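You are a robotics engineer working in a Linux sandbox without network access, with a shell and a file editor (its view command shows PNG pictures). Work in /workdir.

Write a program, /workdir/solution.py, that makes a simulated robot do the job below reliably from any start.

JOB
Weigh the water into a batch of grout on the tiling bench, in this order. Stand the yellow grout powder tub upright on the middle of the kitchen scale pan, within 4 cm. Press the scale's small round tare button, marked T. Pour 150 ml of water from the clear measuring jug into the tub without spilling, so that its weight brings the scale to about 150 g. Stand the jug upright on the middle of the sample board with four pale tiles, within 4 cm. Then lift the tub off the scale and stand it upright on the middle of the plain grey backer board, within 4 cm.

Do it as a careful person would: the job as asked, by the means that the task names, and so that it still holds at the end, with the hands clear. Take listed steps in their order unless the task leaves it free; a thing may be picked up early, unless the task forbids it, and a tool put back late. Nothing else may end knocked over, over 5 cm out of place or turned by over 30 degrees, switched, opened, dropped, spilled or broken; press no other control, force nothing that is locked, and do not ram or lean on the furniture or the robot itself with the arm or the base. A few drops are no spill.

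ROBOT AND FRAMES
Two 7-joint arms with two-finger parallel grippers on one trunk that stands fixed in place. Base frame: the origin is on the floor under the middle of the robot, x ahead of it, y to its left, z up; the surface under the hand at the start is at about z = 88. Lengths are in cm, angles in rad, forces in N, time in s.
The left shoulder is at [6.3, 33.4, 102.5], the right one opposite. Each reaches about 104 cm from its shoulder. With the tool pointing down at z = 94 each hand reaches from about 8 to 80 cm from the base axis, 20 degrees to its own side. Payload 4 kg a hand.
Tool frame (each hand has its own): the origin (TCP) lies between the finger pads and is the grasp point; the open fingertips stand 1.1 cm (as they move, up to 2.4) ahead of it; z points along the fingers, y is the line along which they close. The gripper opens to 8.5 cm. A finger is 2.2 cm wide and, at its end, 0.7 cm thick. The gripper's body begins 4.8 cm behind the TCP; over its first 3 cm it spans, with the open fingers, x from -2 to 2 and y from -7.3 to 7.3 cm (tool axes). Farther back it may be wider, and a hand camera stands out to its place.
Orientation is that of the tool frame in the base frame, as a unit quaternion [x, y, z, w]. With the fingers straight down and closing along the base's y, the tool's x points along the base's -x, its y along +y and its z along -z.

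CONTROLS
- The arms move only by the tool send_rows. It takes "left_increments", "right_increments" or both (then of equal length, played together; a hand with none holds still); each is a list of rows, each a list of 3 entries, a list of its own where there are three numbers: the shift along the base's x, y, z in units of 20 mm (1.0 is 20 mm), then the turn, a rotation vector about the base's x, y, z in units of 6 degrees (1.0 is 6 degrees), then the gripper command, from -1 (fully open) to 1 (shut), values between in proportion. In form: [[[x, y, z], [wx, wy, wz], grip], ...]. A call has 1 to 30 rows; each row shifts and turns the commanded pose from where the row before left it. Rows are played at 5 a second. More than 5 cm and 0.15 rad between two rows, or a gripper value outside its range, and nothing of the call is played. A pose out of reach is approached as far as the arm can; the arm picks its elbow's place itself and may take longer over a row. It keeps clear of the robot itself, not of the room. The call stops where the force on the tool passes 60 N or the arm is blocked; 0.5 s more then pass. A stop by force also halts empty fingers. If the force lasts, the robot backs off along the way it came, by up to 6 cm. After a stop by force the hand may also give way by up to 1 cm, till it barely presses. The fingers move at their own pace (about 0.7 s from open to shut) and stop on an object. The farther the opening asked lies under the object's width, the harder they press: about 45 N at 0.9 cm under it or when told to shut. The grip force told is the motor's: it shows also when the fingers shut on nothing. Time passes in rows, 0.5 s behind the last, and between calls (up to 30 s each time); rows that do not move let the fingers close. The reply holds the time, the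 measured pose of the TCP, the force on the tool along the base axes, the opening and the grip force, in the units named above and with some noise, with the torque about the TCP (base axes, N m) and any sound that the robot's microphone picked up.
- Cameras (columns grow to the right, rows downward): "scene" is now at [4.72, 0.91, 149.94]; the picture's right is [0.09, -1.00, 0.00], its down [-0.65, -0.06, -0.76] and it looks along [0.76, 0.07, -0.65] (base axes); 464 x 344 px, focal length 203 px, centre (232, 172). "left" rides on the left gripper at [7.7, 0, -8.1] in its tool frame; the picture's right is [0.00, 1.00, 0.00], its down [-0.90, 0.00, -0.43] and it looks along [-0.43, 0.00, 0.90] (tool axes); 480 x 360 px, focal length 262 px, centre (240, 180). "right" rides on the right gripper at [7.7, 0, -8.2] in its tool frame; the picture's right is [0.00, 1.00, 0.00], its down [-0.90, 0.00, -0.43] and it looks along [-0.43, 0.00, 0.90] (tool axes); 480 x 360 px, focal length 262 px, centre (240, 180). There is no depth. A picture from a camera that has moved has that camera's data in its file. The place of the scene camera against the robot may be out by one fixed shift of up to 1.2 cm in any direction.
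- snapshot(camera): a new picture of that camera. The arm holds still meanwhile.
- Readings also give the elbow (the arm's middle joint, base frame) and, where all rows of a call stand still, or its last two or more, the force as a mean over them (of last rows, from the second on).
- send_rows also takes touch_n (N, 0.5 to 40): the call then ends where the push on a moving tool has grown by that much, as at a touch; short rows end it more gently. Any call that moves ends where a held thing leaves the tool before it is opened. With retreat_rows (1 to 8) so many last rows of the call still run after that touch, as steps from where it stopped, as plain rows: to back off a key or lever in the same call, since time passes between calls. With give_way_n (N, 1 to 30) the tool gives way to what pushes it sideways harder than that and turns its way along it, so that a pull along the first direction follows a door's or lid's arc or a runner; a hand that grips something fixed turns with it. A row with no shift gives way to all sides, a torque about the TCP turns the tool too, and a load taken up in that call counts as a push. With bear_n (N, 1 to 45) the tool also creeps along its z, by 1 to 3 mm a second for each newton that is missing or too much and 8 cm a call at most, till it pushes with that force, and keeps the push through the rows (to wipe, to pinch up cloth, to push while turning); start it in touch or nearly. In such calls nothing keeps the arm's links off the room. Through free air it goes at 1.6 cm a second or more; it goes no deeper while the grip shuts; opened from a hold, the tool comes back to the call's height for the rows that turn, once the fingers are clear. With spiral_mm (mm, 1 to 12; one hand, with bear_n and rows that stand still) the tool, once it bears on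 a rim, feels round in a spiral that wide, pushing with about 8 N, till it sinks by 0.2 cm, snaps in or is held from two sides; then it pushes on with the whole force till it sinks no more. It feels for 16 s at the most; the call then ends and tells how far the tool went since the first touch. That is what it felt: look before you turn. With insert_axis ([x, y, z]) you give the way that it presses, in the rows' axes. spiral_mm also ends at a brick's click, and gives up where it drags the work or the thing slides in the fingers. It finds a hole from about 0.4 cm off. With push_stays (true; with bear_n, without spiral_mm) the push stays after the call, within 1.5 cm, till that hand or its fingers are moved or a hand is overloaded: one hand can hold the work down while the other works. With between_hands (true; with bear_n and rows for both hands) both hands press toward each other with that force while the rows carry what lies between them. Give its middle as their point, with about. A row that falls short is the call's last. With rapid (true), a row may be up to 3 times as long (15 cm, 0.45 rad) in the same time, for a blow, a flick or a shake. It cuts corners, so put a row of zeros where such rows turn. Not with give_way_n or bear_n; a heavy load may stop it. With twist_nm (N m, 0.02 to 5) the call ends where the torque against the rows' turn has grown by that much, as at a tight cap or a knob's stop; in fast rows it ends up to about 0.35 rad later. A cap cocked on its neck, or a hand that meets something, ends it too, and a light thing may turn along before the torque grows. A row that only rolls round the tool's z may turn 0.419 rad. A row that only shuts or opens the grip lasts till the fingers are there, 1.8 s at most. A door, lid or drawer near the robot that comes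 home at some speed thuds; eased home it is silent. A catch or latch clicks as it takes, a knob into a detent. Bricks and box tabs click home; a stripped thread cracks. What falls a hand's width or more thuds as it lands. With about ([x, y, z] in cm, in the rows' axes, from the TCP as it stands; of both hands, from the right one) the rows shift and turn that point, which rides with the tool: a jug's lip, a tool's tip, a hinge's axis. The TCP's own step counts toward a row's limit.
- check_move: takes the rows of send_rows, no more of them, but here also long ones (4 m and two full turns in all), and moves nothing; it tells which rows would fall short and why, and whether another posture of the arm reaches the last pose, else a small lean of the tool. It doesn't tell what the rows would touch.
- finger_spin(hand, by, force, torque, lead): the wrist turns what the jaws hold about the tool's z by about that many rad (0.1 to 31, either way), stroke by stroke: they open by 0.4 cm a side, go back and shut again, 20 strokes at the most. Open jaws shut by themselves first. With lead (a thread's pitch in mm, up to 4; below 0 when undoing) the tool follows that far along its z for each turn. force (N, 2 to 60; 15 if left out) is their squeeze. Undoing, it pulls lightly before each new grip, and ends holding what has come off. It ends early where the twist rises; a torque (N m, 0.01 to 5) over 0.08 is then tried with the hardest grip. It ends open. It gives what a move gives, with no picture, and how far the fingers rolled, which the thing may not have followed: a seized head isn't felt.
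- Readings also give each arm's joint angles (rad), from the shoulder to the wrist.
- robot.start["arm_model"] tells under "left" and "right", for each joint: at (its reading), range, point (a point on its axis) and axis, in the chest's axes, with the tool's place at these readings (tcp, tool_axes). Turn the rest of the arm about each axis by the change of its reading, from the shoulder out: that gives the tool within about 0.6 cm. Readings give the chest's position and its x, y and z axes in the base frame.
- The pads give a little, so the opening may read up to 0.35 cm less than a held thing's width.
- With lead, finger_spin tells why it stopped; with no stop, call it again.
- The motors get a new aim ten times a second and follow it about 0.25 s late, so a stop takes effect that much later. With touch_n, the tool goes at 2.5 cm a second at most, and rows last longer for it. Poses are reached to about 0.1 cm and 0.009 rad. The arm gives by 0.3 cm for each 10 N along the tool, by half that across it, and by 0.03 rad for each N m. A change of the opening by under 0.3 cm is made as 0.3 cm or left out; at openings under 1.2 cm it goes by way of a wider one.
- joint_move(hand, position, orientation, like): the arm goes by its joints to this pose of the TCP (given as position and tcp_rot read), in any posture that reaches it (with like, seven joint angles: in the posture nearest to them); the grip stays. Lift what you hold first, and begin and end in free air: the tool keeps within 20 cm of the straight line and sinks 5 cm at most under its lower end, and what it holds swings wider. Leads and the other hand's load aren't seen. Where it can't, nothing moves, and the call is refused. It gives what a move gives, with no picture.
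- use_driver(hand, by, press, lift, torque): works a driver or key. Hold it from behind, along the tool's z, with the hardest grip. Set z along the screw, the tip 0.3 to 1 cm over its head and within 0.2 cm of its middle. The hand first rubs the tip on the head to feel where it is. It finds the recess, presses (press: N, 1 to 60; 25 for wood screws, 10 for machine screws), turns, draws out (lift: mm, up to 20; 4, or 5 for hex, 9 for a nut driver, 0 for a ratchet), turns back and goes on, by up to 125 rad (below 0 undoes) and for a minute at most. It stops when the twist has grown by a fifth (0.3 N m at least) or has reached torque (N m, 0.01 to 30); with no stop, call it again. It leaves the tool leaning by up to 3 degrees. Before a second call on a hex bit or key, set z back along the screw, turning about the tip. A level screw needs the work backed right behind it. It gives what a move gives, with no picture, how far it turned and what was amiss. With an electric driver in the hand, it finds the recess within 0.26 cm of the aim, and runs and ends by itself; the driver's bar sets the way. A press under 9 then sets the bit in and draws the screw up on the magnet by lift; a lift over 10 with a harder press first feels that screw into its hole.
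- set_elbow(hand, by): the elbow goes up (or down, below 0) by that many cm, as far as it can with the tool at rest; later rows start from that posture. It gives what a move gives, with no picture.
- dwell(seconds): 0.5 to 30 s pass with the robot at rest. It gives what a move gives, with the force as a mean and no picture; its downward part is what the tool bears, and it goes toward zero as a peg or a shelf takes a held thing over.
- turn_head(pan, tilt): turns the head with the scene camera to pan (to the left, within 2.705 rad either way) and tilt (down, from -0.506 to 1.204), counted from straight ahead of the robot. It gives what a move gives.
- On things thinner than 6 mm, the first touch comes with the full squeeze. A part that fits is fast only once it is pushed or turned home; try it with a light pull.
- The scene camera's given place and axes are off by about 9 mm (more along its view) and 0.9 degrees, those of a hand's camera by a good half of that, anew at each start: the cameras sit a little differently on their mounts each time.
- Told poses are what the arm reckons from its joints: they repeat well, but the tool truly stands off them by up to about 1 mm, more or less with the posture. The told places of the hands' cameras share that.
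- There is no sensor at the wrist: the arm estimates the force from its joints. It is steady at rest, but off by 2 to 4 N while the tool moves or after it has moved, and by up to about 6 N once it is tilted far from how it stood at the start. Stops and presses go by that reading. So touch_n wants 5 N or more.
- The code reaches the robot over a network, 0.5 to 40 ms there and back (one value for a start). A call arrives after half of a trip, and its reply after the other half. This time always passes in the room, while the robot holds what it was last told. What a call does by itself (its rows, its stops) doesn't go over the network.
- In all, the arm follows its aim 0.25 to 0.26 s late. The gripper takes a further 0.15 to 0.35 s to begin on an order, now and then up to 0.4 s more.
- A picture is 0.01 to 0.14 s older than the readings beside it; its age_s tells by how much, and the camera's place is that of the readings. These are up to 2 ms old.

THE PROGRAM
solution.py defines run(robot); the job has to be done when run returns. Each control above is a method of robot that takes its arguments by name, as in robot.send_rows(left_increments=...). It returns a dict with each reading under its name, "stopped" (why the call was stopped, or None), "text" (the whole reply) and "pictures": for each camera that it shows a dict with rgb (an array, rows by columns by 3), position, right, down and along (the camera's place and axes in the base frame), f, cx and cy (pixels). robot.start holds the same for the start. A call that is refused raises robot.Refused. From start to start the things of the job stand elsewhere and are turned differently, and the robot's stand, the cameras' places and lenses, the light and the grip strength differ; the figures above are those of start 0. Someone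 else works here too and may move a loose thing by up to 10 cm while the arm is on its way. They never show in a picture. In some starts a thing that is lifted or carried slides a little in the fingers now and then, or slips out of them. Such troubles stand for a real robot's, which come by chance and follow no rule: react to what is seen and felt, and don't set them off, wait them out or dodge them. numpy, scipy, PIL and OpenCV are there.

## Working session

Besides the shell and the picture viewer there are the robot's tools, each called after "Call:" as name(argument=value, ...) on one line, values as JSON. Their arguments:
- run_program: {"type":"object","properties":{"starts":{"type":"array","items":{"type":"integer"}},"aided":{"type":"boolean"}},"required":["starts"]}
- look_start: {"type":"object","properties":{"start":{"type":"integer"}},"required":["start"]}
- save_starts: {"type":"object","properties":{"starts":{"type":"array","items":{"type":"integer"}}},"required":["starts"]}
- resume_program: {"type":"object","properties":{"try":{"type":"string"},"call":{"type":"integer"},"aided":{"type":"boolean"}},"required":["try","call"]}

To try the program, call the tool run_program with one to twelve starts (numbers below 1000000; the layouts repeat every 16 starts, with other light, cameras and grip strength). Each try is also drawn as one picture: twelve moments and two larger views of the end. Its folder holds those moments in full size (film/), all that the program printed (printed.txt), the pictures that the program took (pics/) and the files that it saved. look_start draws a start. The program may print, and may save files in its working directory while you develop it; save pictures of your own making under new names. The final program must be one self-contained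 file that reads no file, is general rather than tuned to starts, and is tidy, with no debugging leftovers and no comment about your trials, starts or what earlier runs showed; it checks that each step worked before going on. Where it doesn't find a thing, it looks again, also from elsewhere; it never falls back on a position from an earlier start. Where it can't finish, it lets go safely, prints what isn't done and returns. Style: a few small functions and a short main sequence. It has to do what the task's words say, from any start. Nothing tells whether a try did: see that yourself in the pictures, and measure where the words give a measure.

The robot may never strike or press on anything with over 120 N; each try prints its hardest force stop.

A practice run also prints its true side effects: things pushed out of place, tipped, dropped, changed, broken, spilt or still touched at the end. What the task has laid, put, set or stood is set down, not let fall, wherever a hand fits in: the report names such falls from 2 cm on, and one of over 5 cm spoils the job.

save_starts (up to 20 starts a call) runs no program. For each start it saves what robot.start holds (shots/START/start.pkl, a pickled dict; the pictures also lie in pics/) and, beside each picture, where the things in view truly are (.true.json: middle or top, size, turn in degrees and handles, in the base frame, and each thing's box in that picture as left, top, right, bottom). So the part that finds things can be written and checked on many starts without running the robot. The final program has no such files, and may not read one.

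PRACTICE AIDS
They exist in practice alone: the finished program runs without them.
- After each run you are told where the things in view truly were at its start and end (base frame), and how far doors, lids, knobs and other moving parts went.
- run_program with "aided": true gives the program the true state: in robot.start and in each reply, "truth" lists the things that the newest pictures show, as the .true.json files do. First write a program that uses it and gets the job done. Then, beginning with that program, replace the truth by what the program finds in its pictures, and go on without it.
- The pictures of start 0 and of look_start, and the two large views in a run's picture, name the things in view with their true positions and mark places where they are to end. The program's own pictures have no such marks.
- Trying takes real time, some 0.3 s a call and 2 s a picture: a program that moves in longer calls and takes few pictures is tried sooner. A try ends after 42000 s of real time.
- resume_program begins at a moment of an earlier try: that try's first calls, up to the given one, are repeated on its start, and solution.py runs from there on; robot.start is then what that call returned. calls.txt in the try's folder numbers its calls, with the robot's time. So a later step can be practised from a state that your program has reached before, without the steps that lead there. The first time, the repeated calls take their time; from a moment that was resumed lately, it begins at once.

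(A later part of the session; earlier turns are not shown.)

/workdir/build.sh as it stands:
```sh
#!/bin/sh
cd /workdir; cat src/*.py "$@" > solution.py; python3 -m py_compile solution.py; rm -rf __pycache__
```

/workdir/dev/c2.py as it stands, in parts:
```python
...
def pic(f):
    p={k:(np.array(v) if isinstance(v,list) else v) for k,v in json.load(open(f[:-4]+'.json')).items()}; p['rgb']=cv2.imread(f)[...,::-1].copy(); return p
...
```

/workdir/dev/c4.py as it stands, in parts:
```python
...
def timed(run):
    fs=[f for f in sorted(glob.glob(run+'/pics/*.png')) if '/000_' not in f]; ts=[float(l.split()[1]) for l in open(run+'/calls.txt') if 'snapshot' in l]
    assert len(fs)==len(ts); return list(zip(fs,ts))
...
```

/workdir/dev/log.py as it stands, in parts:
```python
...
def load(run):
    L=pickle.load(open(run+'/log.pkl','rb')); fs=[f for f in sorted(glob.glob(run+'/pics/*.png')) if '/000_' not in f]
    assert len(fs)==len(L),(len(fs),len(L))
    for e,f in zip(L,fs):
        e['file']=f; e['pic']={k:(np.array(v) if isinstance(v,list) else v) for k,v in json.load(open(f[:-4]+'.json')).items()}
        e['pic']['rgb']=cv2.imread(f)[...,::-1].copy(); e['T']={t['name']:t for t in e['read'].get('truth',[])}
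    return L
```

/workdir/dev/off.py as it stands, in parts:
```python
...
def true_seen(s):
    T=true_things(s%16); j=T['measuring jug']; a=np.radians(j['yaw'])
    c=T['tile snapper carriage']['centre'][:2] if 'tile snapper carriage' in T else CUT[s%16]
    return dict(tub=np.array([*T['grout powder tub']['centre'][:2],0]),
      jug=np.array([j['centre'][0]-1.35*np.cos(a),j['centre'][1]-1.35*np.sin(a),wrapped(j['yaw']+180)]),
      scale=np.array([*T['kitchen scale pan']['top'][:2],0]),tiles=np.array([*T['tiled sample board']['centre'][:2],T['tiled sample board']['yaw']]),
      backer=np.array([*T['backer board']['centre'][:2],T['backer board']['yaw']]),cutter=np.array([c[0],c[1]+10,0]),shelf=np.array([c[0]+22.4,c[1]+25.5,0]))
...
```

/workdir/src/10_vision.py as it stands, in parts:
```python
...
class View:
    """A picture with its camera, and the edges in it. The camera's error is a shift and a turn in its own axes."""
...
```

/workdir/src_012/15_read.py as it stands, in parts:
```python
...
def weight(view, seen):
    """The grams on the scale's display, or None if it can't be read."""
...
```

```bash
cd /workdir; cat src/10_vision.py src/15_read.py
```

```text
# ---------------------------------------------------------------- seeing
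# A model is a list of (kind of edge, weight, polyline) in a thing's own axes, for an eye at given places.
# "line" is any edge or streak; the other kinds are colours, which lie to the left of their polyline.
# "faint" kinds leave harsh edges out, since clear plastic makes none.

def stroke(*corners, parts=8):
    corners = np.stack(np.broadcast_arrays(*corners)).astype(float)
    points = [np.linspace(a, b, parts, endpoint=False) for a, b in zip(corners, corners[1:])]
    return np.moveaxis(np.concatenate([*points, corners[-1:]]), 0, -2)


def oblong(xs, ys, z, parts=8):
    return stroke(*[(xs[i], ys[j], z) for i, j in ((0, 0), (1, 0), (1, 1), (0, 1), (0, 0))], parts=parts)


def arc(radius, first, last, z, parts=24):
    angle = np.radians(np.linspace(first, last, parts + 1, axis=-1))
    return vector(radius * np.cos(angle), radius * np.sin(angle), z)


def cup_outline(eye, foot, rim, height):
    """The outline of a tapered cup: part of its rim, part of its foot and its two sides."""
    toward = bearing(eye.T)
    half = np.degrees(np.arccos(np.minimum((foot + (rim - foot) * eye[:, 2] / height) / np.hypot(*eye.T[:2]), 1)))
    top = arc(rim, toward + half, toward - half + 360 * (eye[:, 2] > height), height)
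    bottom = arc(foot, toward - half, toward + half, 0, 8)
    open_view = (half > 0)[:, None]
    sides = [(bottom[:, -1], top[:, 0]), (top[:, -1], bottom[:, 0])]
    return top, bottom, *(stroke(a, np.where(open_view, b, a)) for a, b in sides)


def tub_model(eye):
    return [("yellow", 1, line) for line in cup_outline(eye, TUB_FOOT, TUB_RIM, TUB_HEIGHT)]


def jug_body(eye, gap=0):
    outline = cup_outline(eye, JUG_FOOT, JUG_RIM, JUG_HEIGHT)
    return ([("faint line", 1, line) for line in (arc(JUG_RIM, gap, 360 - gap, JUG_HEIGHT, 30), *outline[1:])]
            + [("faint grey", 1, line) for line in outline])


HANDLE = stroke((-5.8, 0, 13), (-8.3, 0, 13), (-9.4, 0, 12.3), (-9.5, 0, 10.5), (-9.35, 0, 7), (-9.15, 0, 3.2), parts=3)
SPOUT = stroke((4.5, -3.95, 14.5), (6.95, -0.95, 14.5), (7.35, 0, 14.5), (6.95, 0.95, 14.5), (4.5, 3.95, 14.5), parts=3)


def jug_model(eye):
    along = np.gradient(HANDLE, axis=0)
    thick, wide = np.cross(along / np.linalg.norm(along, axis=1, keepdims=True), [0, 0.42, 0]), np.array([0, 1.05, 0])
    across = np.cross(eye[:, None] - HANDLE, along)
    angle = np.arctan2((across * thick).sum(-1), across @ wide)[..., None]
    edge = np.sin(angle) * thick + np.cos(angle) * wide
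    return [*jug_body(eye, 45), ("line", 2.5, SPOUT), ("line", 1.5, HANDLE + edge), ("line", 1.5, HANDLE - edge)]


def scale_model(eye):
    display = oblong((-1.3, 1.3), (-3.15, 3.15), TOPS["scale"], 4) + [*DISPLAY_AT, 0]
    button = arc(0.92, 0, 360, BUTTON_TOP, 10) + [*BUTTON_AT, 0]
    return [("green", 4, display), ("line", 2, display), ("line", 4, button),
            ("line", 1, oblong(*OUTLINES["scale"], TOPS["scale"]))]


def tiles_model(eye):
    z = TOPS["tiles"]
    return [("pale", 1, oblong((-15.1, 15.1), (-10.1, 10.1), z)),
            ("line", 1, stroke((-14, 0, z), (14, 0, z))), ("line", 1, stroke((0, -9, z), (0, 9, z)))]


def backer_model(eye):
    z = TOPS["backer"]
    return [("pale", 1, oblong(*OUTLINES["backer"], z)),
            ("no line", 0.5, stroke((-12, 0, z), (12, 0, z))), ("no line", 0.5, stroke((0, -8, z), (0, 8, z)))]


def cutter_model(eye):
    return [("red", 1, stroke((8.4, -0.6, 89.5), (-10.2, -0.6, 89), (-10.2, -22, 88.5)))]


def shelf_model(eye):
    return [("blue", 1, stroke((19, -3.3, 135), (19, -3.3, SHELF_TOP), (4, -3.3, SHELF_TOP), (4, -30, SHELF_TOP)))]


def slope_of(image):
    return np.gradient(image, axis=1) + 1j * np.gradient(image, axis=0)


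class View:
    """A picture with its camera, and the edges in it. The camera's error is a shift and a turn in its own axes."""

    def __init__(self, picture, error):
        self.told = np.array([picture[key] for key in ("position", "right", "down", "along")], float)
        self.f, self.centre = picture["f"], picture["cx"] - 0.5 + 1j * (picture["cy"] - 0.5)
        r, g, b = np.log(np.moveaxis(np.asarray(picture["rgb"], np.float32), -1, 0) + 12)
        self.tones = {"yellow": (np.minimum(r, g) - b) / 0.45, "pale": b / 0.35, "green": (g - r) / 0.06,
                      "red": (r - g) / 0.5, "blue": (b - r) / 0.35, "faint grey": (b - r) / 0.09}
        self.light = (r + g + 2 * b) / 4
        self.slope = slope_of(cv2.GaussianBlur(self.light, (0, 0), 0.9))
        self.clear, self.fields = np.ones(r.shape, np.float32), {}
        self.correct(error)

    def correct(self, error):
        self.eye = self.told[0] + error[:3] @ self.told[1:]
        self.axes = Rotation.from_rotvec(error[3:], degrees=True).as_matrix() @ self.told[1:]

    def pixels(self, points):
        """Where points lie in the picture, as complex numbers, and how far ahead."""
        x, y, depth = np.moveaxis((points - self.eye) @ self.axes.T, -1, 0)
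        return self.centre + self.f * (x + 1j * y) / np.maximum(depth, 0.1), depth

    def sample(self, image, pixels):
        return cv2.remap(image, pixels.real.astype(np.float32), pixels.imag.astype(np.float32), cv2.INTER_LINEAR)

    def hide(self, points):
        """Leave out the part of the picture that a convex body covers."""
        pixels, depth = self.pixels(points)
        corners = vector(pixels.real, pixels.imag)[depth > 1].astype(np.int32)
        if len(corners):
            cv2.fillConvexPoly(self.clear, cv2.convexHull(corners), 0)

    def edges(self, kind, blur):
        """The edges' strength and direction as complex numbers; for lines the angle is doubled."""
        blur = 1.5 ** max(0, round(np.log(blur) / np.log(1.5)))
        if (kind, blur) not in self.fields:
            if "line" in kind:
                slope = self.slope ** 2 / (abs(self.slope) ** 2 + (1.5 * np.median(abs(self.slope))) ** 2)
                slope = slope * (1 + 0.7 * blur)
            else:
                slope = slope_of(self.tones[kind]) * 2.5 * blur
            if "faint" in kind:
                slope = slope / (1 + (cv2.dilate(abs(self.slope), np.ones((5, 5))) / 0.2) ** 4)
            field = cv2.GaussianBlur(np.dstack([slope.real, slope.imag]).astype(np.float32), (0, 0), blur)
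            self.fields[kind, blur] = field / np.sqrt(1 + (field ** 2).sum(-1, keepdims=True))
        return self.fields[kind, blur]

    def match(self, model, p, R, slack):
        """How well a model fits at many poses, give or take slack cm, and what share of it is in sight."""
        fit = sight = facing = whole = 1e-6
        for kind, weight, line in model(rotate(np.swapaxes(R, 1, 2), self.eye - p)):
            pixels, depth = self.pixels(p[:, None] + line @ np.swapaxes(R, 1, 2))
            middle, step = (pixels[:, 1:] + pixels[:, :-1]) / 2, np.diff(pixels)
            length = weight * np.linalg.norm(np.diff(line, axis=-2), axis=-1)
            across = np.minimum(weight * abs(step * depth[:, 1:]) / self.f, length)
            shown = across * self.sample(self.clear, middle) * (depth[:, 1:] > 2)
            field = self.edges(kind.replace("no ", ""), 0.6 * slack * self.f / max(8, np.median(depth)))
            left = -1j * step / (abs(step) + 1e-9)
            value = (self.sample(field, middle) @ [1, 1j] * left.conj() ** (2 if "line" in kind else 1)).real
            fit = fit + (shown * (0.6 - 2 * abs(value) if kind == "no line" else value)).sum(1)
            sight, facing, whole = sight + shown.sum(1), facing + across.sum(1), whole + length.sum(-1)
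        return fit / np.sqrt(sight * whole), sight / facing


def lattice(*axes):
    return np.stack(np.meshgrid(*axes, indexing="ij"), -1).reshape(-1, len(axes)).astype(float)


def climb(rate, start, steps, slack):
    """Refine parameters on ever finer grids; rate(parameters, slack) rates many at once."""
    for part in (0.5, 0.5, 0.25, 0.25, 0.12, 0.06):
        trials = start + part * lattice(*[(-step, 0, step) if step else (0,) for step in steps])
        start = trials[np.argmax(rate(trials, max(0.12, part * slack)))]
    return start


# For each thing: its model, the yaws to try, the step of the search in cm and the least fit that counts.
LOOKS = {"tub": (tub_model, [0], 2, 0.25), "jug": (jug_model, range(0, 360, 12), 1, 0.27),
         "tiles": (tiles_model, range(0, 180, 10), 2.5, 0.4), "scale": (scale_model, range(-40, 41, 10), 1, 0.4),
         "backer": (backer_model, range(0, 180, 10), 2.5, 0.4),
         "cutter": (cutter_model, [0], 2.5, 0.5), "shelf": (shelf_model, [0], 2.5, 0.5)}
# The middle of what shows best of each loose thing.
MARKS = {"tub": (0, 0, 95), "jug": (0, 0, 97), "scale": (-7, -1, 90), "tiles": (0, 0, 90), "backer": (0, 0, 89)}


def locate(view, name, seen):
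    """The pose (x, y, yaw) at which a thing fits a view best, the fit and the share in sight.

    A thing seen before is sought near that place. It counts as moved if it fits better elsewhere
    and enough of the two places is in sight."""
    model, yaws, step, least = LOOKS[name]

    def match(poses, slack, model=model):
        z = floor_at(seen, poses) if name in ABOVE_FOOT else 0
        return view.match(model, vector(*poses.T[:2], z), turned(poses[:, 2]), slack)

    def refined(start):
        pose = climb(lambda poses, slack: match(poses, slack)[0], start, (step, step, 10 * (len(yaws) > 1)), step)
        return pose, *np.ravel(match(pose[None], 0.2 * step))

    xs, ys = np.arange(28, 96, step), np.arange(-62, 62, step)
    if name in seen:
        xs, ys = (middle + np.arange(-12, 12.1, step) for middle in seen[name][:2])
    rough = [(0, jug_body)] if name == "jug" else [(yaw, model) for yaw in yaws]
    fits = np.max([match(lattice(xs, ys, [yaw]), step, shape)[0] for yaw, shape in rough], 0).reshape(len(xs), len(ys))
    peaks = np.where(fits == cv2.dilate(fits, np.ones((3, 3))), fits, -1)
    found, near = [], np.array([-0.4, 0, 0.4]) * step
    for i, j in zip(*np.unravel_index(np.argsort(-peaks, None)[:5], peaks.shape)):
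        trials = lattice(xs[i] + near, ys[j] + near, yaws)
        found.append(refined(trials[np.argmax(match(trials, 0.6 * step)[0])]))
    x, y, _ = max(found, key=lambda each: each[1])[0]
    trials = lattice([x], [y], np.linspace(yaws[0], yaws[-1], 2 * len(yaws) - 1))
    found.append(refined(trials[np.argmax(match(trials, 0.3 * step)[0])]))
    pose, fit, sight = max(found, key=lambda each: each[1])
    if name in seen:
        stayed = refined(seen[name])
        if fit < max(least + 0.06, stayed[1] + (0.02 if sight > 0.85 else 0.12)) or sight + stayed[2] < 0.95:
            return stayed
    return pose, fit, sight


def hide_robot(view, bot, camera):
    """Leave the arms and the camera's own fingers out of a picture."""
    for hand in HANDS.keys() - {camera}:
        balls = bot.balls(hand)
        discs = balls[:, None, :3] + balls[:, None, 3:] * (arc(1.05, 0, 360, 0, 12) @ view.axes)
        for disc in (*discs, *np.concatenate([discs[:6], discs[1:7]], 1), np.vstack([discs[6], discs[12]])):
            view.hide(disc)
    if camera in HANDS:
        (p, R), half = bot.pose(camera), bot.last[camera + "_opening"] / 2
        tip = 2.6 - 1.3 * (half / 4.25) ** 3
        for side in (1, -1):
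            finger = lattice((-1.3, 1.4), (half - 0.25, half + 1.7), (tip - 5, tip))
            link = np.vstack([lattice((-1.4, 2), (half - 0.2, half + 2.6), [tip - 4.6]),
                              lattice((-1.4, 2), (0.5, 7.5), [-7.5])])
            for part in (finger, link):
                view.hide(p + (part * [1, side, 1]) @ R.T)


def hide_tub(view, foot):
    view.hide(foot + np.vstack([arc(TUB_FOOT + 0.4, 0, 360, 0), arc(TUB_RIM + 0.5, 0, 360, TUB_HEIGHT + 0.3)]))


def open_fingers_model(eye):
    """The edges of the open fingers and their pads, in the tool frame."""
    pad = oblong((4.3, 4.83), (-2.65, 0.75), 1.1, 6)[:, [2, 0, 1]]
    back = stroke((1.1, 4.83, 0.75), (1.1, 5.05, 0.75), (1.1, 6.0, -1.05), parts=5)
    face = stroke((1.1, 4.3, 0.75), (-1.1, 4.3, 0.75), (-1.1, 4.3, -2.65), parts=6)
    return [("line", 1, line * [1, side, 1]) for line in (pad, back, face) for side in (1, -1)]


def hand_error(views):
    """How a hand's camera sits off its told place, from views of its open fingers with their tool poses."""
    def rate(shifts, slack):
        fits = [view.match(open_fingers_model, p - shifts @ view.axes, R[None], slack / 2)[0] for view, p, R in views]
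        return np.mean(fits, 0) - 0.025 * (shifts ** 2).sum(1)

    trials = lattice(*[np.arange(-1, 1.1, 0.2)] * 3)
    return np.append(climb(rate, trials[np.argmax(rate(trials, 0.3))], (0.2, 0.2, 0.2), 0.2), [0, 0, 0])


def head_error(view, sighted, known):
    """How the head's camera sits off its told place, from where it sights things and where they are known to be."""
    def marks(poses):
        return np.reshape([placed(poses[name], MARKS[name]) for name in known if name in sighted], (-1, 3))

    def misfit(error):
        view.correct(error)
        miss = view.pixels(marks(known))[0] - pixels
        return np.concatenate([miss.real, miss.imag, error / [0.8, 0.8, 1, 0.6, 0.6, 0.6]])

    pixels = view.pixels(marks({name: pose for name, (pose, _) in sighted.items()}))[0]
    return least_squares(misfit, np.zeros(6), loss="soft_l1").x


def view_of(bot, camera):
    view = View(bot.look(camera), bot.errors[camera])
    hide_robot(view, bot, camera)
    return view


def sightings(view, seen, names):
    """The things that a view shows, each with its pose and with how many cm that may be off."""
    found, seen = {}, dict(seen)
    for name in names:
        pose, fit, sight = locate(view, name, seen)
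        ray = view.eye - placed(pose, MARKS.get(name, (0, 0, BENCH)))
        doubt = (0.1 + 1.6 * np.linalg.norm(ray) / view.f) * np.linalg.norm(ray) / max(ray[2], 1) / sight
        if fit > LOOKS[name][3] and sight > 0.4 and doubt < 2.8:
            found[name], seen[name] = (pose, doubt), pose
        if name == "tub" and name in seen:
            hide_tub(view, vector(*seen[name][:2], floor_at(seen, seen[name])))
        if name in TOPS and name in seen:
            view.hide(placed(seen[name], oblong(*OUTLINES[name], TOPS[name], 1)))
    return found


def notice(bot, seen, camera):
    """Take a picture and note what it tells better than was known; returns the names of the things found."""
    view = view_of(bot, camera)
    if bot.held == "tub":
        hide_tub(view, load_pose(bot, bot.plan)[0])
    found = sightings(view, seen, [name for name in LOOKS if name != bot.held and (name in MARKS or name not in seen)])
    for name, (pose, doubt) in found.items():
        doubt += 0.2 * (camera == "scene")
        moved = name not in seen or apart(pose, seen[name]) > 0.8 + 1.2 * doubt and (camera == "scene" or doubt < 1.4)
        if moved or doubt < max(CLOSE, bot.doubts[name]):
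            seen[name], bot.doubts[name] = pose, doubt
    return set(found)


def load_pose(bot, plan):
    """Where the foot of the load would be, and how turned, if it sat in the fingers as planned."""
    p, R = bot.pose(plan.hand)
    R = R @ plan.frame.T
    return p - R @ (plan.offset + ABOVE_FOOT[bot.held]), R


# How a load may sit off in the fingers: down, sideways and ahead in cm, then roll, pitch and yaw.
SLIPS = {"tub": (np.arange(-0.4, 4.1, 0.4), (-0.4, 0, 0.4), np.arange(-0.4, 1.3, 0.4), [0], [0], [0]),
         "jug": (np.arange(-0.4, 2.5, 0.4), [0], [0], range(-12, 13, 4), (0, 4, 8), (-3, 0, 3))}


def slip_of(view, bot, plan):
    """How far the load is seen to have slid down in the fingers, and by how many degrees it leans."""
    (foot, R), (tcp, tool) = load_pose(bot, plan), bot.pose(plan.hand)

    def rate(slips, slack):
        turn = Rotation.from_rotvec(slips[:, 3:] @ R.T, degrees=True).as_matrix()
        feet = tcp + rotate(turn, foot - tcp + slips[:, :3] @ [-R[:, 2], tool[:, 1], R[:, 0]])
        unlikely = abs(slips) @ [0.015, 0.02, 0.02, 0.002, 0.003, 0.005]
        return view.match(LOOKS[bot.held][0], feet, turn @ R, 0.3)[0] - unlikely

    trials = lattice(*SLIPS[bot.held])
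    slip = climb(rate, trials[np.argmax(rate(trials, 0.3))], [np.ptp(values[:2]) for values in SLIPS[bot.held]], 0.3)
    return slip[0], np.hypot(*slip[3:5])


# The display's digits, its "g" and its minus, side by side.
GLYPHS = np.array([[".:+#".find(mark) for mark in row.replace(" ", "")] for row in (
    "........ ........ ........ ........ ........ ........ ........ ........ ........ ........ ...:.... ........",
    "..++#+.. ..:++:.. .:++#+:. .:+##+:. ....+#:. .++++++. ..:+#+:. :++++++: .:++++:. .:++#+.. .+##++#+ ........",
    ".+#::#+. .++##:.. .##::#+. .##::##. ...:##:. .#+::::. .+#+:#+. .::::+#: .#+::+#. .+#::#+. :#+..+#+ ........",
    ".#+..+#. .:.+#:.. :+:..+#. .::..+#: ..:++#:. .#+..... .#+..... .....++. :#+..+#: :#:..+#. :#:..:#+ ........",
    ":#:..:#: ...+#:.. .....+#. .....++. ..+::#:. .#+:::.. :#:..... ....:#:. .++..++. :#:..:#: :#:..:#+ ........",
    ":#:..:#: ...+#:.. ....+#:. ...+#+:. .:+.:#:. :#####+. :##+##+. ...:#+.. ..####:. :#+..+#: :#:..:#+ ........",
    ":#:..:#: ...+#:.. ...+#+.. ...:+#:. :+:.:#:. .::..+#: :#+..+#: ...+#... .++::++. .+#++##: :#+..+#+ ...:++:.",
    ":#:..:#: ...+#:.. ..+#:... .....+#: +#::+#+: .....:#+ :#:..:#: ..:#+... :#:..:#: ..::.:#: .+##++#+ ...+##+.",
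    ".#+..+#. ...+#:.. .+#:.... :+:..:#: +++++##+ .::..:#: .#+..:#: ..:#:... :#:..:#+ .....+#. .....:#+ ........",
    ".+#::#+. .::+#+:. :##::::. :##::##: ....:#:. :##::##: .+#::##. ..+#:... :#+::+#: .+#::#+. .+:..+#: ........",
    "..+##+.. .++++++: :++++++: .:+##+:. ....:+:. .:+##+:. ..+##+:. ..++:... .:++++:. .:+#++.. .:#++#+. ........",
    "........ ........ ........ ........ ........ ........ ........ ........ ........ ........ ...::... ........",
)]).reshape(12, 12, 8).transpose(1, 0, 2).reshape(12, -1)


def normalised(rows):
    rows = rows - rows.mean(-1, keepdims=True)
    return rows / (np.linalg.norm(rows, axis=-1, keepdims=True) + 1e-6)


def weight(view, seen):
    """The grams on the scale's display, or None if it can't be read."""
    def likeness(right, down, size):
        cell = (lattice(range(12), range(8)) - [5.5, 3.5]) / 8 + [down, right]
        spots = DISPLAY_AT - size * cell + lattice(*[np.arange(-0.24, 0.25, 0.06)] * 2)[:, None]
        ink = -np.exp(view.sample(view.light, view.pixels(placed(pose, spots, TOPS["scale"]))[0]))
        return (normalised(ink) @ normalised(GLYPHS).T).max(0)

    pose = climb(lambda poses, slack: view.match(scale_model, poses * [1, 1, 0], turned(poses[:, 2]), slack)[0],
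                 seen["scale"], (1.2, 1.2, 3), 1.5)
    readings = []
    for sign, count, size in ((1, 1, 1.235), (1, 2, 1.235), (1, 3, 1.148), (-1, 1, 1.235)):
        first = 0.3 * (sign < 0) - count / 2 - 0.33
        digits = np.array([likeness(first + place, -0.18, size)[:10] for place in range(count)])
        minus = likeness(first - 0.9, -0.18, size)[11] if sign < 0 else 1
        sureness = min(minus, *digits.max(1), likeness(first + count + 0.55, 0.15, size)[10])
        readings.append((sureness, sign * int("".join(map(str, digits.argmax(1))))))
    sureness, grams = max(readings)
    return grams if sureness > 0.7 else None
```

```bash
cd /workdir; for r in runs/021_*; do echo $r; cut -c1-420 $r/printed.txt; done; timeout 500 python dev/l5.py 2>&1 | cut -c1-260
```

```text
runs/021_start0
standard 58.0:0 60.0:10 61.0:22 62.0:36 63.0:69 64.0:86 65.0:114 65.6:138 65.6:158 65.6:165 65.6:170 65.6:171 65.6:173 [174] [None, 174]
[None, None] ('grip', [144, None]) ('slide', [147, None]) ('lift', [144, None])
runs/021_start10
side wall 58.0:8 60.0:29 61.0:34 62.0:67 63.0:95 64.0:126 65.0:168 65.6:180 65.6:200 65.6:207 65.6:209 65.6:209 65.6:208 [195] [None, 153]
[153, None] ('grip', [148, None]) ('slide', [148, None]) ('lift', [165, None])
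runs/021_start12
portions 60.0:24 62.0:33 62.0:71 62.0:91 55.0:91 55.0:90 55.0:92 62.0:105 64.0:117 64.0:142 64.0:150 57.0:154 57.0:157 57.0:156 64.0:168 65.6:192 65.6:199 65.6:202 65.6:204 65.6:204 [201] [None, 203]
[None, 201] ('grip', [None, 168]) ('slide', [None, 159]) ('lift', [None, 147])
runs/021_start3
far wall 58.0:19 60.0:20 61.0:35 62.0:72 63.0:87 64.0:109 65.0:127 65.6:153 65.6:168 65.6:173 65.6:180 65.6:183 65.6:187 [188] [None, 188]
[189, None] ('grip', [159, None]) ('slide', [154, None]) ('lift', [167, None])
runs/021_start4
centre 58.0:-5 60.0:19 61.0:41 62.0:59 63.0:88 64.0:120 65.0:151 65.6:175 65.6:198 65.6:207 65.6:210 65.6:210 65.6:214 [215] [None, 213]
[None, None] ('grip', [None, None]) ('slide', [None, None]) ('lift', [None, 155])
runs/021_start6
fast 65.6:120 65.6:152 65.6:169 65.6:178 65.6:182 65.6:187 65.6:187 65.6:194 [193] [None, 191]
[194, None] ('grip', [156, None]) ('slide', [170, None]) ('lift', [169, None])
runs/021_start7
slow 58.6:4 59.0:16 59.3:15 59.7:19 60.0:17 60.4:24 60.7:23 61.1:38 61.4:43 61.8:58 62.1:61 62.5:67 62.8:77 63.2:83 63.5:90 63.9:100 64.2:109 64.6:123 64.9:132 65.3:139 65.6:146 65.6:157 65.6:161 65.6:164 [165] [None, 160]
[161, None] ('grip', [None, None]) ('slide', [154, None]) ('lift', [151, None])
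runs/021_start8
sweep 58.0:3 60.0:31 61.0:72 62.0:76 63.0:121 64.0:145 65.0:156 65.6:193 65.6:190 65.6:214 65.6:208 65.6:208 65.6:210 [212] [None, 167]
[None, None] ('grip', [None, None]) ('slide', [None, None]) ('lift', [None, None])
4.3 5.55 total 1093.2367360000003 below z [(3.65, 206), (4.1, 233), (5.05, 300), (5.55, 334), (7, 440), (9.75, 662), (12.3, 884)]
   (7.3, 14.5) [(50, 376), (54, 290), (58, 210), (62, 140), (66, 82), (70, 38), (74, 9), (78, 0), (82, 0), (86, 0)]
   (5.7, 14.5) [(50, 521), (54, 447), (58, 366), (62, 286), (66, 213), (70, 147), (74, 89), (78, 42), (82, 9), (86, 0)]
   (5.4, 12) [(50, 358), (54, 298), (58, 239), (62, 186), (66, 138), (70, 95), (74, 59), (78, 29), (82, 7), (86, 0)]
4.6 5.7 total 1192.1408000000001 below z [(3.65, 233), (4.1, 263), (5.05, 337), (5.55, 375), (7, 491), (9.75, 732), (12.3, 970)]
   (7.3, 14.5) [(50, 419), (54, 326), (58, 240), (62, 165), (66, 102), (70, 52), (74, 17), (78, 1), (82, 0), (86, 0)]
   (5.7, 14.5) [(50, 577), (54, 496), (58, 409), (62, 324), (66, 246), (70, 175), (74, 113), (78, 60), (82, 20), (86, 0)]
   (5.4, 12) [(50, 400), (54, 334), (58, 272), (62, 215), (66, 164), (70, 118), (74, 78), (78, 44), (82, 17), (86, 2)]
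1013 58.0:3 59.0:16 60.0:24 61.0:43 62.0:56 62.8:80 63.3:100 63.3:111 63.4:118 63.6:124 63.7:134 63.7:139 63.7:143 63.7:151 | 156
1017 60.0:17 61.0:32 62.0:51 62.9:70 63.4:93 63.6:106 63.7:113 63.9:129 63.9:132 63.9:138 63.9:143 63.9:148 | 151
1018 60.0:8 61.0:40 61.9:51 62.7:72 63.3:88 63.6:108 63.6:122 63.6:131 63.6:135 63.6:141 63.6:149 | 155
1019 60.0:6 61.0:45 61.8:43 62.7:67 63.6:96 63.6:113 63.6:119 63.6:127 63.8:132 63.8:142 63.8:151 | 155
1020 58.0:4 61.0:8 62.0:42 62.9:71 63.0:95 63.0:114 63.0:117 63.2:120 63.5:126 63.7:133 63.8:143 63.8:150 | 156
1021 60.0:10 61.0:28 62.0:44 63.0:69 63.5:100 63.5:116 63.5:121 63.6:125 63.8:129 64.0:136 64.0:142 64.0:151 | 160
1022 60.0:27 61.0:46 61.8:63 62.5:86 62.8:102 62.8:111 63.0:123 63.1:127 63.1:131 63.3:136 63.4:146 | 152
1023 60.0:7 61.0:19 62.0:36 63.0:66 63.5:93 63.5:110 63.5:115 63.6:120 63.9:124 64.1:133 64.2:141 64.2:147 | 153
1024 60.0:10 61.0:37 62.0:51 62.8:79 63.1:99 63.1:115 63.1:125 63.1:129 63.2:131 63.4:136 63.5:141 63.5:145 | 156
1025 60.0:3 61.0:24 62.0:40 63.0:63 63.6:90 63.7:105 63.7:112 63.9:129 63.9:136 63.9:142 63.9:148 | 152
1026 60.0:16 61.0:37 62.0:48 63.0:68 63.7:94 63.7:112 63.7:119 63.8:121 64.1:129 64.2:141 64.2:145 | 149
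1027 58.0:2 60.0:35 61.0:39 62.0:67 62.7:89 62.8:101 63.0:114 63.1:127 63.1:137 63.1:138 63.1:142 63.1:147 | 155
```

```bash
cd /workdir; timeout 560 python dev/la.py runs/016_ 2>&1 | cut -c1-200
```

```text
016_start1013 90 [5.46 5.48 5.46 0.91 0.22] [3.66 3.78 3.74 0.82 0.23] drop [1.8  1.7  1.72]
016_start1017 90 [5.1  5.3  5.12 0.68 0.22] [4.02 4.14 4.12 0.64 0.2 ] drop [1.08 1.16 1.  ]
016_start1018 -90 [5.56 5.54 5.54 1.01 0.2 ] [4.06 4.1  4.08 0.81 0.3 ] drop [1.5  1.44 1.46]
016_start1019 -90 [5.36 5.44 5.36 0.86 0.22] [4.2  4.32 4.26 0.8  0.28] drop [1.16 1.12 1.1 ]
016_start1020 90 [5.28 5.4  5.36 0.87 0.3 ] [4.22 4.44 4.46 0.97 0.29] drop [1.06 0.96 0.9 ]
016_start1021 90 [5.04 5.22 5.22 0.68 0.24] [3.36 3.44 3.42 0.7  0.25] drop [1.68 1.78 1.8 ]
016_start1022 90 [5.62 5.62 5.62 0.78 0.24] [3.94 4.1  4.08 0.86 0.27] drop [1.68 1.52 1.54]
016_start1023 90 [3.84 3.76 3.82 0.71 0.23] [2.34 5.68 2.44 0.34 0.2 ] drop [ 1.5  -1.92  1.38]
016_start1024 -90 [5.6  5.62 5.6  0.64 0.25] [3.86 3.84 3.86 0.81 0.32] drop [1.74 1.78 1.74]
016_start1025 90 [5.86 5.92 5.9  0.56 0.2 ] [3.24 5.3  3.24 0.32 0.18] drop [2.62 0.62 2.66]
016_start1026 90 [5.5  5.74 5.76 0.94 0.22] [3.38 5.68 4.26 0.39 0.27] drop [2.12 0.06 1.5 ]
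016_start1027 -90 [5.2  5.18 5.18 0.91 0.22] [2.3  4.98 3.   0.32 0.34] drop [2.9  0.2  2.18]
```

```bash
cd /workdir; cat dev/x1.py; cat dev/mkx.sh; for r in runs/018_*; do echo $r; cut -c1-900 $r/printed.txt; ls $r; done
```

```text
# experiment: weigh the jug before and after, and the tub after setting it back
ALL_AT = [(69, 20), (84, 10)]
DRY = False
def shot(bot, seen, label, n=1):
    inspect(bot, seen, placed(seen["scale"], DISPLAY_AT, TOPS["scale"]), ["right"], yaws=(-30, 60), leans=(15, 40), distances=(28, 36))
    watch(bot, seen, label, n)
def watch(bot, seen, label, n):
    ws = []
    for k in range(n):
        if k: bot.call("dwell", seconds=1.5)
        p = bot.look("right"); v = View(p, bot.errors["right"]); ws.append(weight(v, seen))
        sc = climb(lambda P, s: v.match(scale_model, P * [1, 1, 0], turned(P[:, 2]), s)[0], seen["scale"], (2, 2, 3), 2)
        px = v.pixels(placed(sc, np.array(DISPLAY_AT) - (lattice(range(60), range(140)) - [30, 70]) / 18, TOPS["scale"]))[0].reshape(60, 140)
        im = np.vstack([np.zeros((16, 140, 3), np.uint8), cv2.remap(np.asarray(p["rgb"])[..., ::-1].copy(), px.real.astype("f"), px.imag.astype("f"), cv2.INTER_CUBIC)])
        cv2.putText(im, f"{label} {bot.last['time']:.0f}s", (2, 12), 0, 0.42, (0, 255, 255)); CROPS.append(im)
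    cv2.imwrite("display.png", np.hstack(CROPS))
    print(f"{bot.last['time']:.0f}s", label, ws, flush=True)
CROPS = []
GOAL = ["tiles"]
def jug_to(bot, seen, goal):
    GOAL[0] = goal
    survey(bot, seen, "jug", goal)
    if apart(seen["jug"], seen[goal]) < CENTRED:
        return True
    plan = grip_jug(bot, seen, False)
    if plan:
        deliver(bot, seen, plan, 3 if lift(bot, seen, plan) else None)
    return False
def set_back(bot, seen):
    survey(bot, seen)
    plan = begin(bot, search(bot, tub_ways(seen, "scale"), seen, "tub"), "move the tub")
    if take_hold(bot, seen, plan, "tub", 3.6, (0.56, 1.8)):
        lift(bot, seen, plan); let_go(bot, seen, plan, plan.keys[3]); return True
    return False
_pour = pour
def pour(bot, seen, plan):
    if DRY: return 150
    grams = _pour(bot, seen, plan); watch(bot, seen, "poured", 4); return 1000
def run(robot):
    global WATER
    bot, seen = Bot(robot), {}
    tub = next(t["centre"] for t in robot.start["truth"] if "tub" in t["name"])
    if any(apart(tub, a) < 1.5 for a in ALL_AT): WATER = 1000
    def do(*a):
        why = achieve(bot, seen, *a)
        if why: print("FAILED", a[0].__name__, why)
    do(get_bearings); do(jug_to, "scale"); shot(bot, seen, "jug0", 2); do(jug_to, "tiles")
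    do(stand_tub, "scale"); shot(bot, seen, "tub", 1); do(tare); do(add_water)
    for k in range(2):
        shot(bot, seen, "before", 2); do(set_back); shot(bot, seen, "setback", 3)
    do(stand_tub, "backer"); do(jug_to, "scale"); shot(bot, seen, "jug1", 4)
#!/bin/sh
cd /workdir; ./build.sh "$@"
python3 - <<'PY'
s=open('solution.py').read()
a=s.index('def jug_ways'); b=s.index('def turn_ways')
s=s[:a]+s[a:b].replace('"tiles"','GOAL[0]')+s[b:]
open('solution.py','w').write(s)
PY
runs/018_start12
149s jug0 [510, 510]
282s tub [321]
415s poured [146, 146, 147, 146]
The scale shows 1000 g, which is too much.
444s before [140, 141]
506s setback [120, 119, 120]
512s before [120, 121]
575s setback [124, 125, 124]
722s jug1 [71, 71, 71, 71]
calls.txt
display.png
film
film.png
pics
printed.txt
solution.py
runs/018_start4
157s jug0 [510, 510]
287s tub [321]
428s poured [151, 151, 151, 151]
The scale shows 1000 g, which is too much.
468s before [153, 154]
536s setback [137, 138, 138]
542s before [140, 143]
600s setback [119, 120, 121]
761s jug1 [74, 74, 74, 74]
calls.txt
display.png
film
film.png
pics
printed.txt
solution.py
runs/018_start6
169s jug0 [510, 510]
317s tub [321]
475s poured [347, 347, 347, 347]
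The scale shows 1000 g.
501s before [347, 347]
564s setback [334, 335, 335]
572s before [333, 335]
636s setback [347, 347, 347]
826s jug1 [None, None, None, None]
calls.txt
display.png
film
film.png
pics
printed.txt
solution.py
runs/018_start7
153s jug0 [510, 510]
296s tub [321]
439s poured [151, 152, 151, 149]
The scale shows 1000 g, which is too much.
471s before [146, 145]
535s setback [122, 125, 124]
542s before [125, 129]
609s setback [139, 139, 141]
750s jug1 [71, 71, 71, 71]
calls.txt
display.png
film
film.png
pics
printed.txt
solution.py
```

```bash
cd /workdir; cat > dev/m1.py <<'EOF'
exec(open('dev/c4.py').read().split("if __name__")[0])
import pickle
H={}
for run in sorted(glob.glob('runs/016_*')+glob.glob('runs/018_*')+glob.glob('runs/010_*')):
    try: ft=timed(run)
    except AssertionError: print(run,'mismatch'); continue
    cams=[f.split('_')[-1][0] for f,_ in ft]
    groups=[list(g) for _,g in itertools.groupby(range(len(ft)),key=lambda i:cams[i])]; g=max(groups,key=len)
    seen=true_seen(int(run.split('start')[1]))
    W=[(ft[i][1],weight(View(pic(ft[i][0]),np.zeros(6)),seen)) for i in g][1:]
    H[run]=W
pickle.dump(H,open('dev/hist.pkl','wb'))
EOF
timeout 560 python dev/m1.py; grep -n "" runs/018_start7/calls.txt | awk '$2>424 && $2<430' | cut -c1-260
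```

```text
286:286 424.8 s send_rows
287:287 424.9 s snapshot
288:288 425.7 s send_rows
289:289 425.7 s snapshot
290:290 426.5 s send_rows
291:291 426.6 s snapshot
292:292 428.0 s send_rows
293:293 429.3 s dwell
294:294 429.3 s snapshotTraceback (most recent call last):
  File "/workdir/dev/m1.py", line 5, in <module>
    try: ft=timed(run)
            ~~~~~^^^^^
  File "<string>", line 10, in timed
FileNotFoundError: [Errno 2] No such file or directory: 'runs/016_start1018/calls.txt'
```

```bash
cd /workdir; sed -i 's/except AssertionError/except (AssertionError,FileNotFoundError)/' dev/m1.py; timeout 560 python dev/m1.py; cat > dev/m2.py <<'EOF'
import pickle,numpy as np
H=pickle.load(open('dev/hist.pkl','rb'))
def replay(run,W):
    WATER=1000 if run.endswith('018_start6') else 150
    pitch,grams,hist,out,unread=36,W[0][1],[(W[1][0]-0.83,W[0][1])],[],0
    for t,w in W[1:]:
        flow=max(0,grams-hist[-3:][0][1])/max(0.8,hist[-1][0]-hist[-3:][0][0])
        if grams+0.2*flow>WATER-5 or pitch>=92: break
        step=np.clip((WATER-grams-1.8*flow)/70,0.25 if flow<3 else 0,2 if grams<3 else 1)
        pitch+=0 if unread else step; unread=w is None
        if w is not None: grams=w; hist.append((t,w))
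        out.append((t,pitch,w))
    return out
if __name__=='__main__':
  for run,W in H.items():
    if '016' in run[:9]: continue
    o=replay(run,W); print(run[5:],len(W)-len(o),' '.join(f'{p:.1f}:{w}' for t,p,w in o if w),'|',[w for t,w in W[len(o)+1:]][:3])
EOF
python dev/m2.py
```

```text
runs/016_start1018 mismatch
010_start16 3 56.0:-3 58.0:-2 64.0:9 65.0:22 66.0:43 67.0:55 67.9:77 68.3:100 68.3:113 68.3:118 68.5:132 68.5:135 68.5:140 68.5:141 68.5:144 68.8:146 | [151, 152]
010_start17 3 58.0:2 60.0:13 61.0:35 62.0:39 63.0:66 63.7:85 63.9:108 63.9:118 63.9:126 64.0:132 64.0:139 64.0:146 | [145, 146]
010_start18 3 56.0:-2 58.0:2 60.0:3 61.0:8 62.0:16 63.0:27 64.0:49 64.9:76 65.2:94 65.2:109 65.2:120 65.2:131 65.2:132 65.3:136 65.4:140 65.4:145 | [151, 151]
010_start19 3 60.0:24 61.0:16 62.0:37 63.0:58 63.7:81 64.0:98 64.1:118 64.1:126 64.1:133 64.1:138 64.1:141 64.1:144 64.1:146 | [148, 148]
010_start20 1 60.0:6 61.0:15 62.0:38 63.0:67 63.4:86 63.6:93 64.0:111 64.2:122 64.2:130 64.2:140 64.2:144 64.2:143 | []
010_start22 3 60.0:13 61.0:33 62.0:53 62.7:74 63.2:97 63.2:107 63.3:114 63.5:122 63.6:133 63.6:138 63.6:149 | [153, 154]Traceback (most recent call last):
  File "/workdir/dev/m2.py", line 17, in <module>
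    o=replay(run,W); print(run[5:],len(W)-len(o),' '.join(f'{p:.1f}:{w}' for t,p,w in o if w),'|',[w for t,w in W[len(o)+1:]][:3])
  File "/workdir/dev/m2.py", line 7, in replay
    flow=max(0,grams-hist[-3:][0][1])/max(0.8,hist[-1][0]-hist[-3:][0][0])
               ~~~~~^~~~~~~~~~~~~~~~
TypeError: unsupported operand type(s) for -: 'NoneType' and 'NoneType'
```

```bash
cd /workdir; sed -i 's/pitch,grams,hist,out,unread=36,W\[0\]\[1\],\[(W\[1\]\[0\]-0.83,W\[0\]\[1\])\]/pitch,grams,hist,out,unread=36,0,[(W[1][0]-0.83,0)]/' dev/m2.py; python dev/m2.py | tail -6
```

```text
010_start23 1 42.0:8 43.0:2 45.0:8 46.0:3 47.0:1 49.0:11 50.0:14 51.0:22 52.0:36 53.0:33 54.0:39 55.0:44 56.0:45 57.0:46 | []
010_start24 2 40.0:-3 60.0:7 61.0:17 62.0:21 63.0:22 64.0:37 65.0:59 65.7:79 66.0:104 66.0:110 66.0:119 66.2:130 66.2:133 66.2:137 66.3:141 66.3:144 66.3:147 | [145]
018_start12 6 58.0:2 60.0:13 61.0:29 62.0:51 62.8:71 63.3:95 63.5:111 63.5:125 63.5:127 63.6:133 63.7:140 63.7:145 | [147, 146, 146]
018_start4 6 58.0:2 60.0:9 61.0:33 62.0:44 63.0:68 63.6:94 63.7:110 63.7:117 63.8:127 63.9:131 63.9:136 64.0:147 | [150, 151, 151]
018_start6 6 58.0:6 59.0:8 60.0:11 61.0:35 62.0:41 63.0:67 64.0:96 65.0:118 66.0:152 67.0:175 68.0:199 69.0:212 70.0:215 71.0:229 72.0:239 73.0:247 74.0:255 75.0:260 76.0:273 77.0:282 78.0:292 79.0:299 80.0:309 81.0:314 82.0:321 83.0:330 84.0:335 85.0:341 86.0:346 87.0:352 88.0:355 89.0:357 90.0:347 91.0:347 92.0:347 | [347, 347, 347]
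018_start7 6 60.0:13 61.0:26 62.0:49 62.9:84 63.1:97 63.1:106 63.4:114 63.7:129 63.7:132 63.7:140 63.7:150 | [152, 151, 152]
```

```bash
cd /workdir; cat > dev/m3.py <<'EOF'
exec(open('dev/m2.py').read().split("if __name__")[0])
CAP=np.array([[30,860],[58,366],[66,213],[74,89],[82,9],[92,0]])
cap=lambda p:np.interp(p,*CAP.T); inv=lambda v:np.interp(-v,-CAP[:,1],CAP[:,0])
for K,lag in ((1.25,1.8),(1.3,1.8),(1.3,1.4),(1.35,1.8)):
  rows=[]
  for run,W in H.items():
    if run[5:] in('010_start23','018_start6'): continue
    o=[e for e in replay(run,W) if e[2] is not None]; hist=[]; fills=[]
    for t,p,w in o:
        hist.append((t,w)); flow=max(0,w-hist[-3:][0][1])/max(0.8,t-hist[-3:][0][0])
        if w>30: fills.append(cap(p)+(w+lag*flow)/K)
    rows.append((inv(np.median(fills)-150)-o[-1][1],np.std(fills),len(fills)))
    if (K,lag)==(1.3,1.8): print(run[5:],np.round(fills),round(rows[-1][0],2))
  rows=np.array(rows); print(K,lag,rows.mean(0).round(2),rows.std(0).round(2),rows[:,0].min().round(2),rows[:,0].max().round(2))
EOF
python dev/m3.py
```

```text
1.25 1.8 [ 1.55  9.55 10.24] [0.14 2.01 0.87] 1.25 1.92
010_start16 [272. 267. 275. 293. 295. 283. 292. 293. 289. 288. 288. 287.] 2.04
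010_start17 [361. 342. 348. 362. 373. 371. 365. 366. 370. 376.] 1.89
010_start18 [317. 335. 342. 342. 344. 349. 340. 336. 339. 344.] 2.0
010_start19 [329. 349. 358. 362. 371. 370. 365. 367. 365. 366. 367.] 1.81
010_start20 [346. 364. 366. 351. 357. 366. 364. 371. 364. 358.] 1.76
010_start22 [364. 365. 368. 382. 378. 369. 369. 377. 378. 387.] 1.85
010_start24 [294. 312. 319. 333. 327. 318. 327. 325. 322. 325. 326. 324.] 2.22
016_start1013 [362. 359. 363. 377. 374. 367. 364. 371. 374. 372. 380.] 1.77
016_start1017 [358. 355. 355. 364. 367. 358. 367. 367. 364. 368. 372.] 1.85
016_start1019 [378. 352. 344. 377. 382. 368. 365. 366. 374. 384.] 1.66
016_start1020 [356. 381. 389. 393. 378. 365. 365. 370. 381.] 1.48
016_start1021 [353. 360. 387. 391. 373. 363. 362. 366. 372. 381.] 1.7
016_start1022 [363. 358. 372. 377. 371. 373. 371. 366. 368. 379.] 1.77
016_start1023 [342. 362. 380. 382. 368. 359. 357. 362. 370. 373.] 1.73
016_start1024 [369. 364. 372. 386. 386. 386. 380. 373. 374. 379. 381.] 1.72
016_start1025 [349. 349. 367. 370. 358. 368. 374. 371. 374.] 1.74
016_start1026 [364. 350. 348. 367. 375. 367. 354. 355. 370. 370.] 1.57
016_start1027 [379. 366. 367. 385. 379. 377. 386. 391. 382. 380. 383.] 1.67
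018_start12 [360. 362. 371. 379. 382. 372. 368. 375. 378.] 1.85
018_start4 [358. 350. 351. 371. 376. 367. 367. 366. 365. 378.] 1.84
018_start7 [357. 379. 381. 367. 363. 375. 373. 374. 387.] 1.74
1.3 1.8 [ 1.79  8.84 10.24] [0.16 1.98 0.87] 1.48 2.22
1.3 1.4 [ 2.02  9.14 10.24] [0.14 1.62 0.87] 1.83 2.42
1.35 1.8 [ 2.02  8.19 10.24] [0.18 1.96 0.87] 1.69 2.49
```

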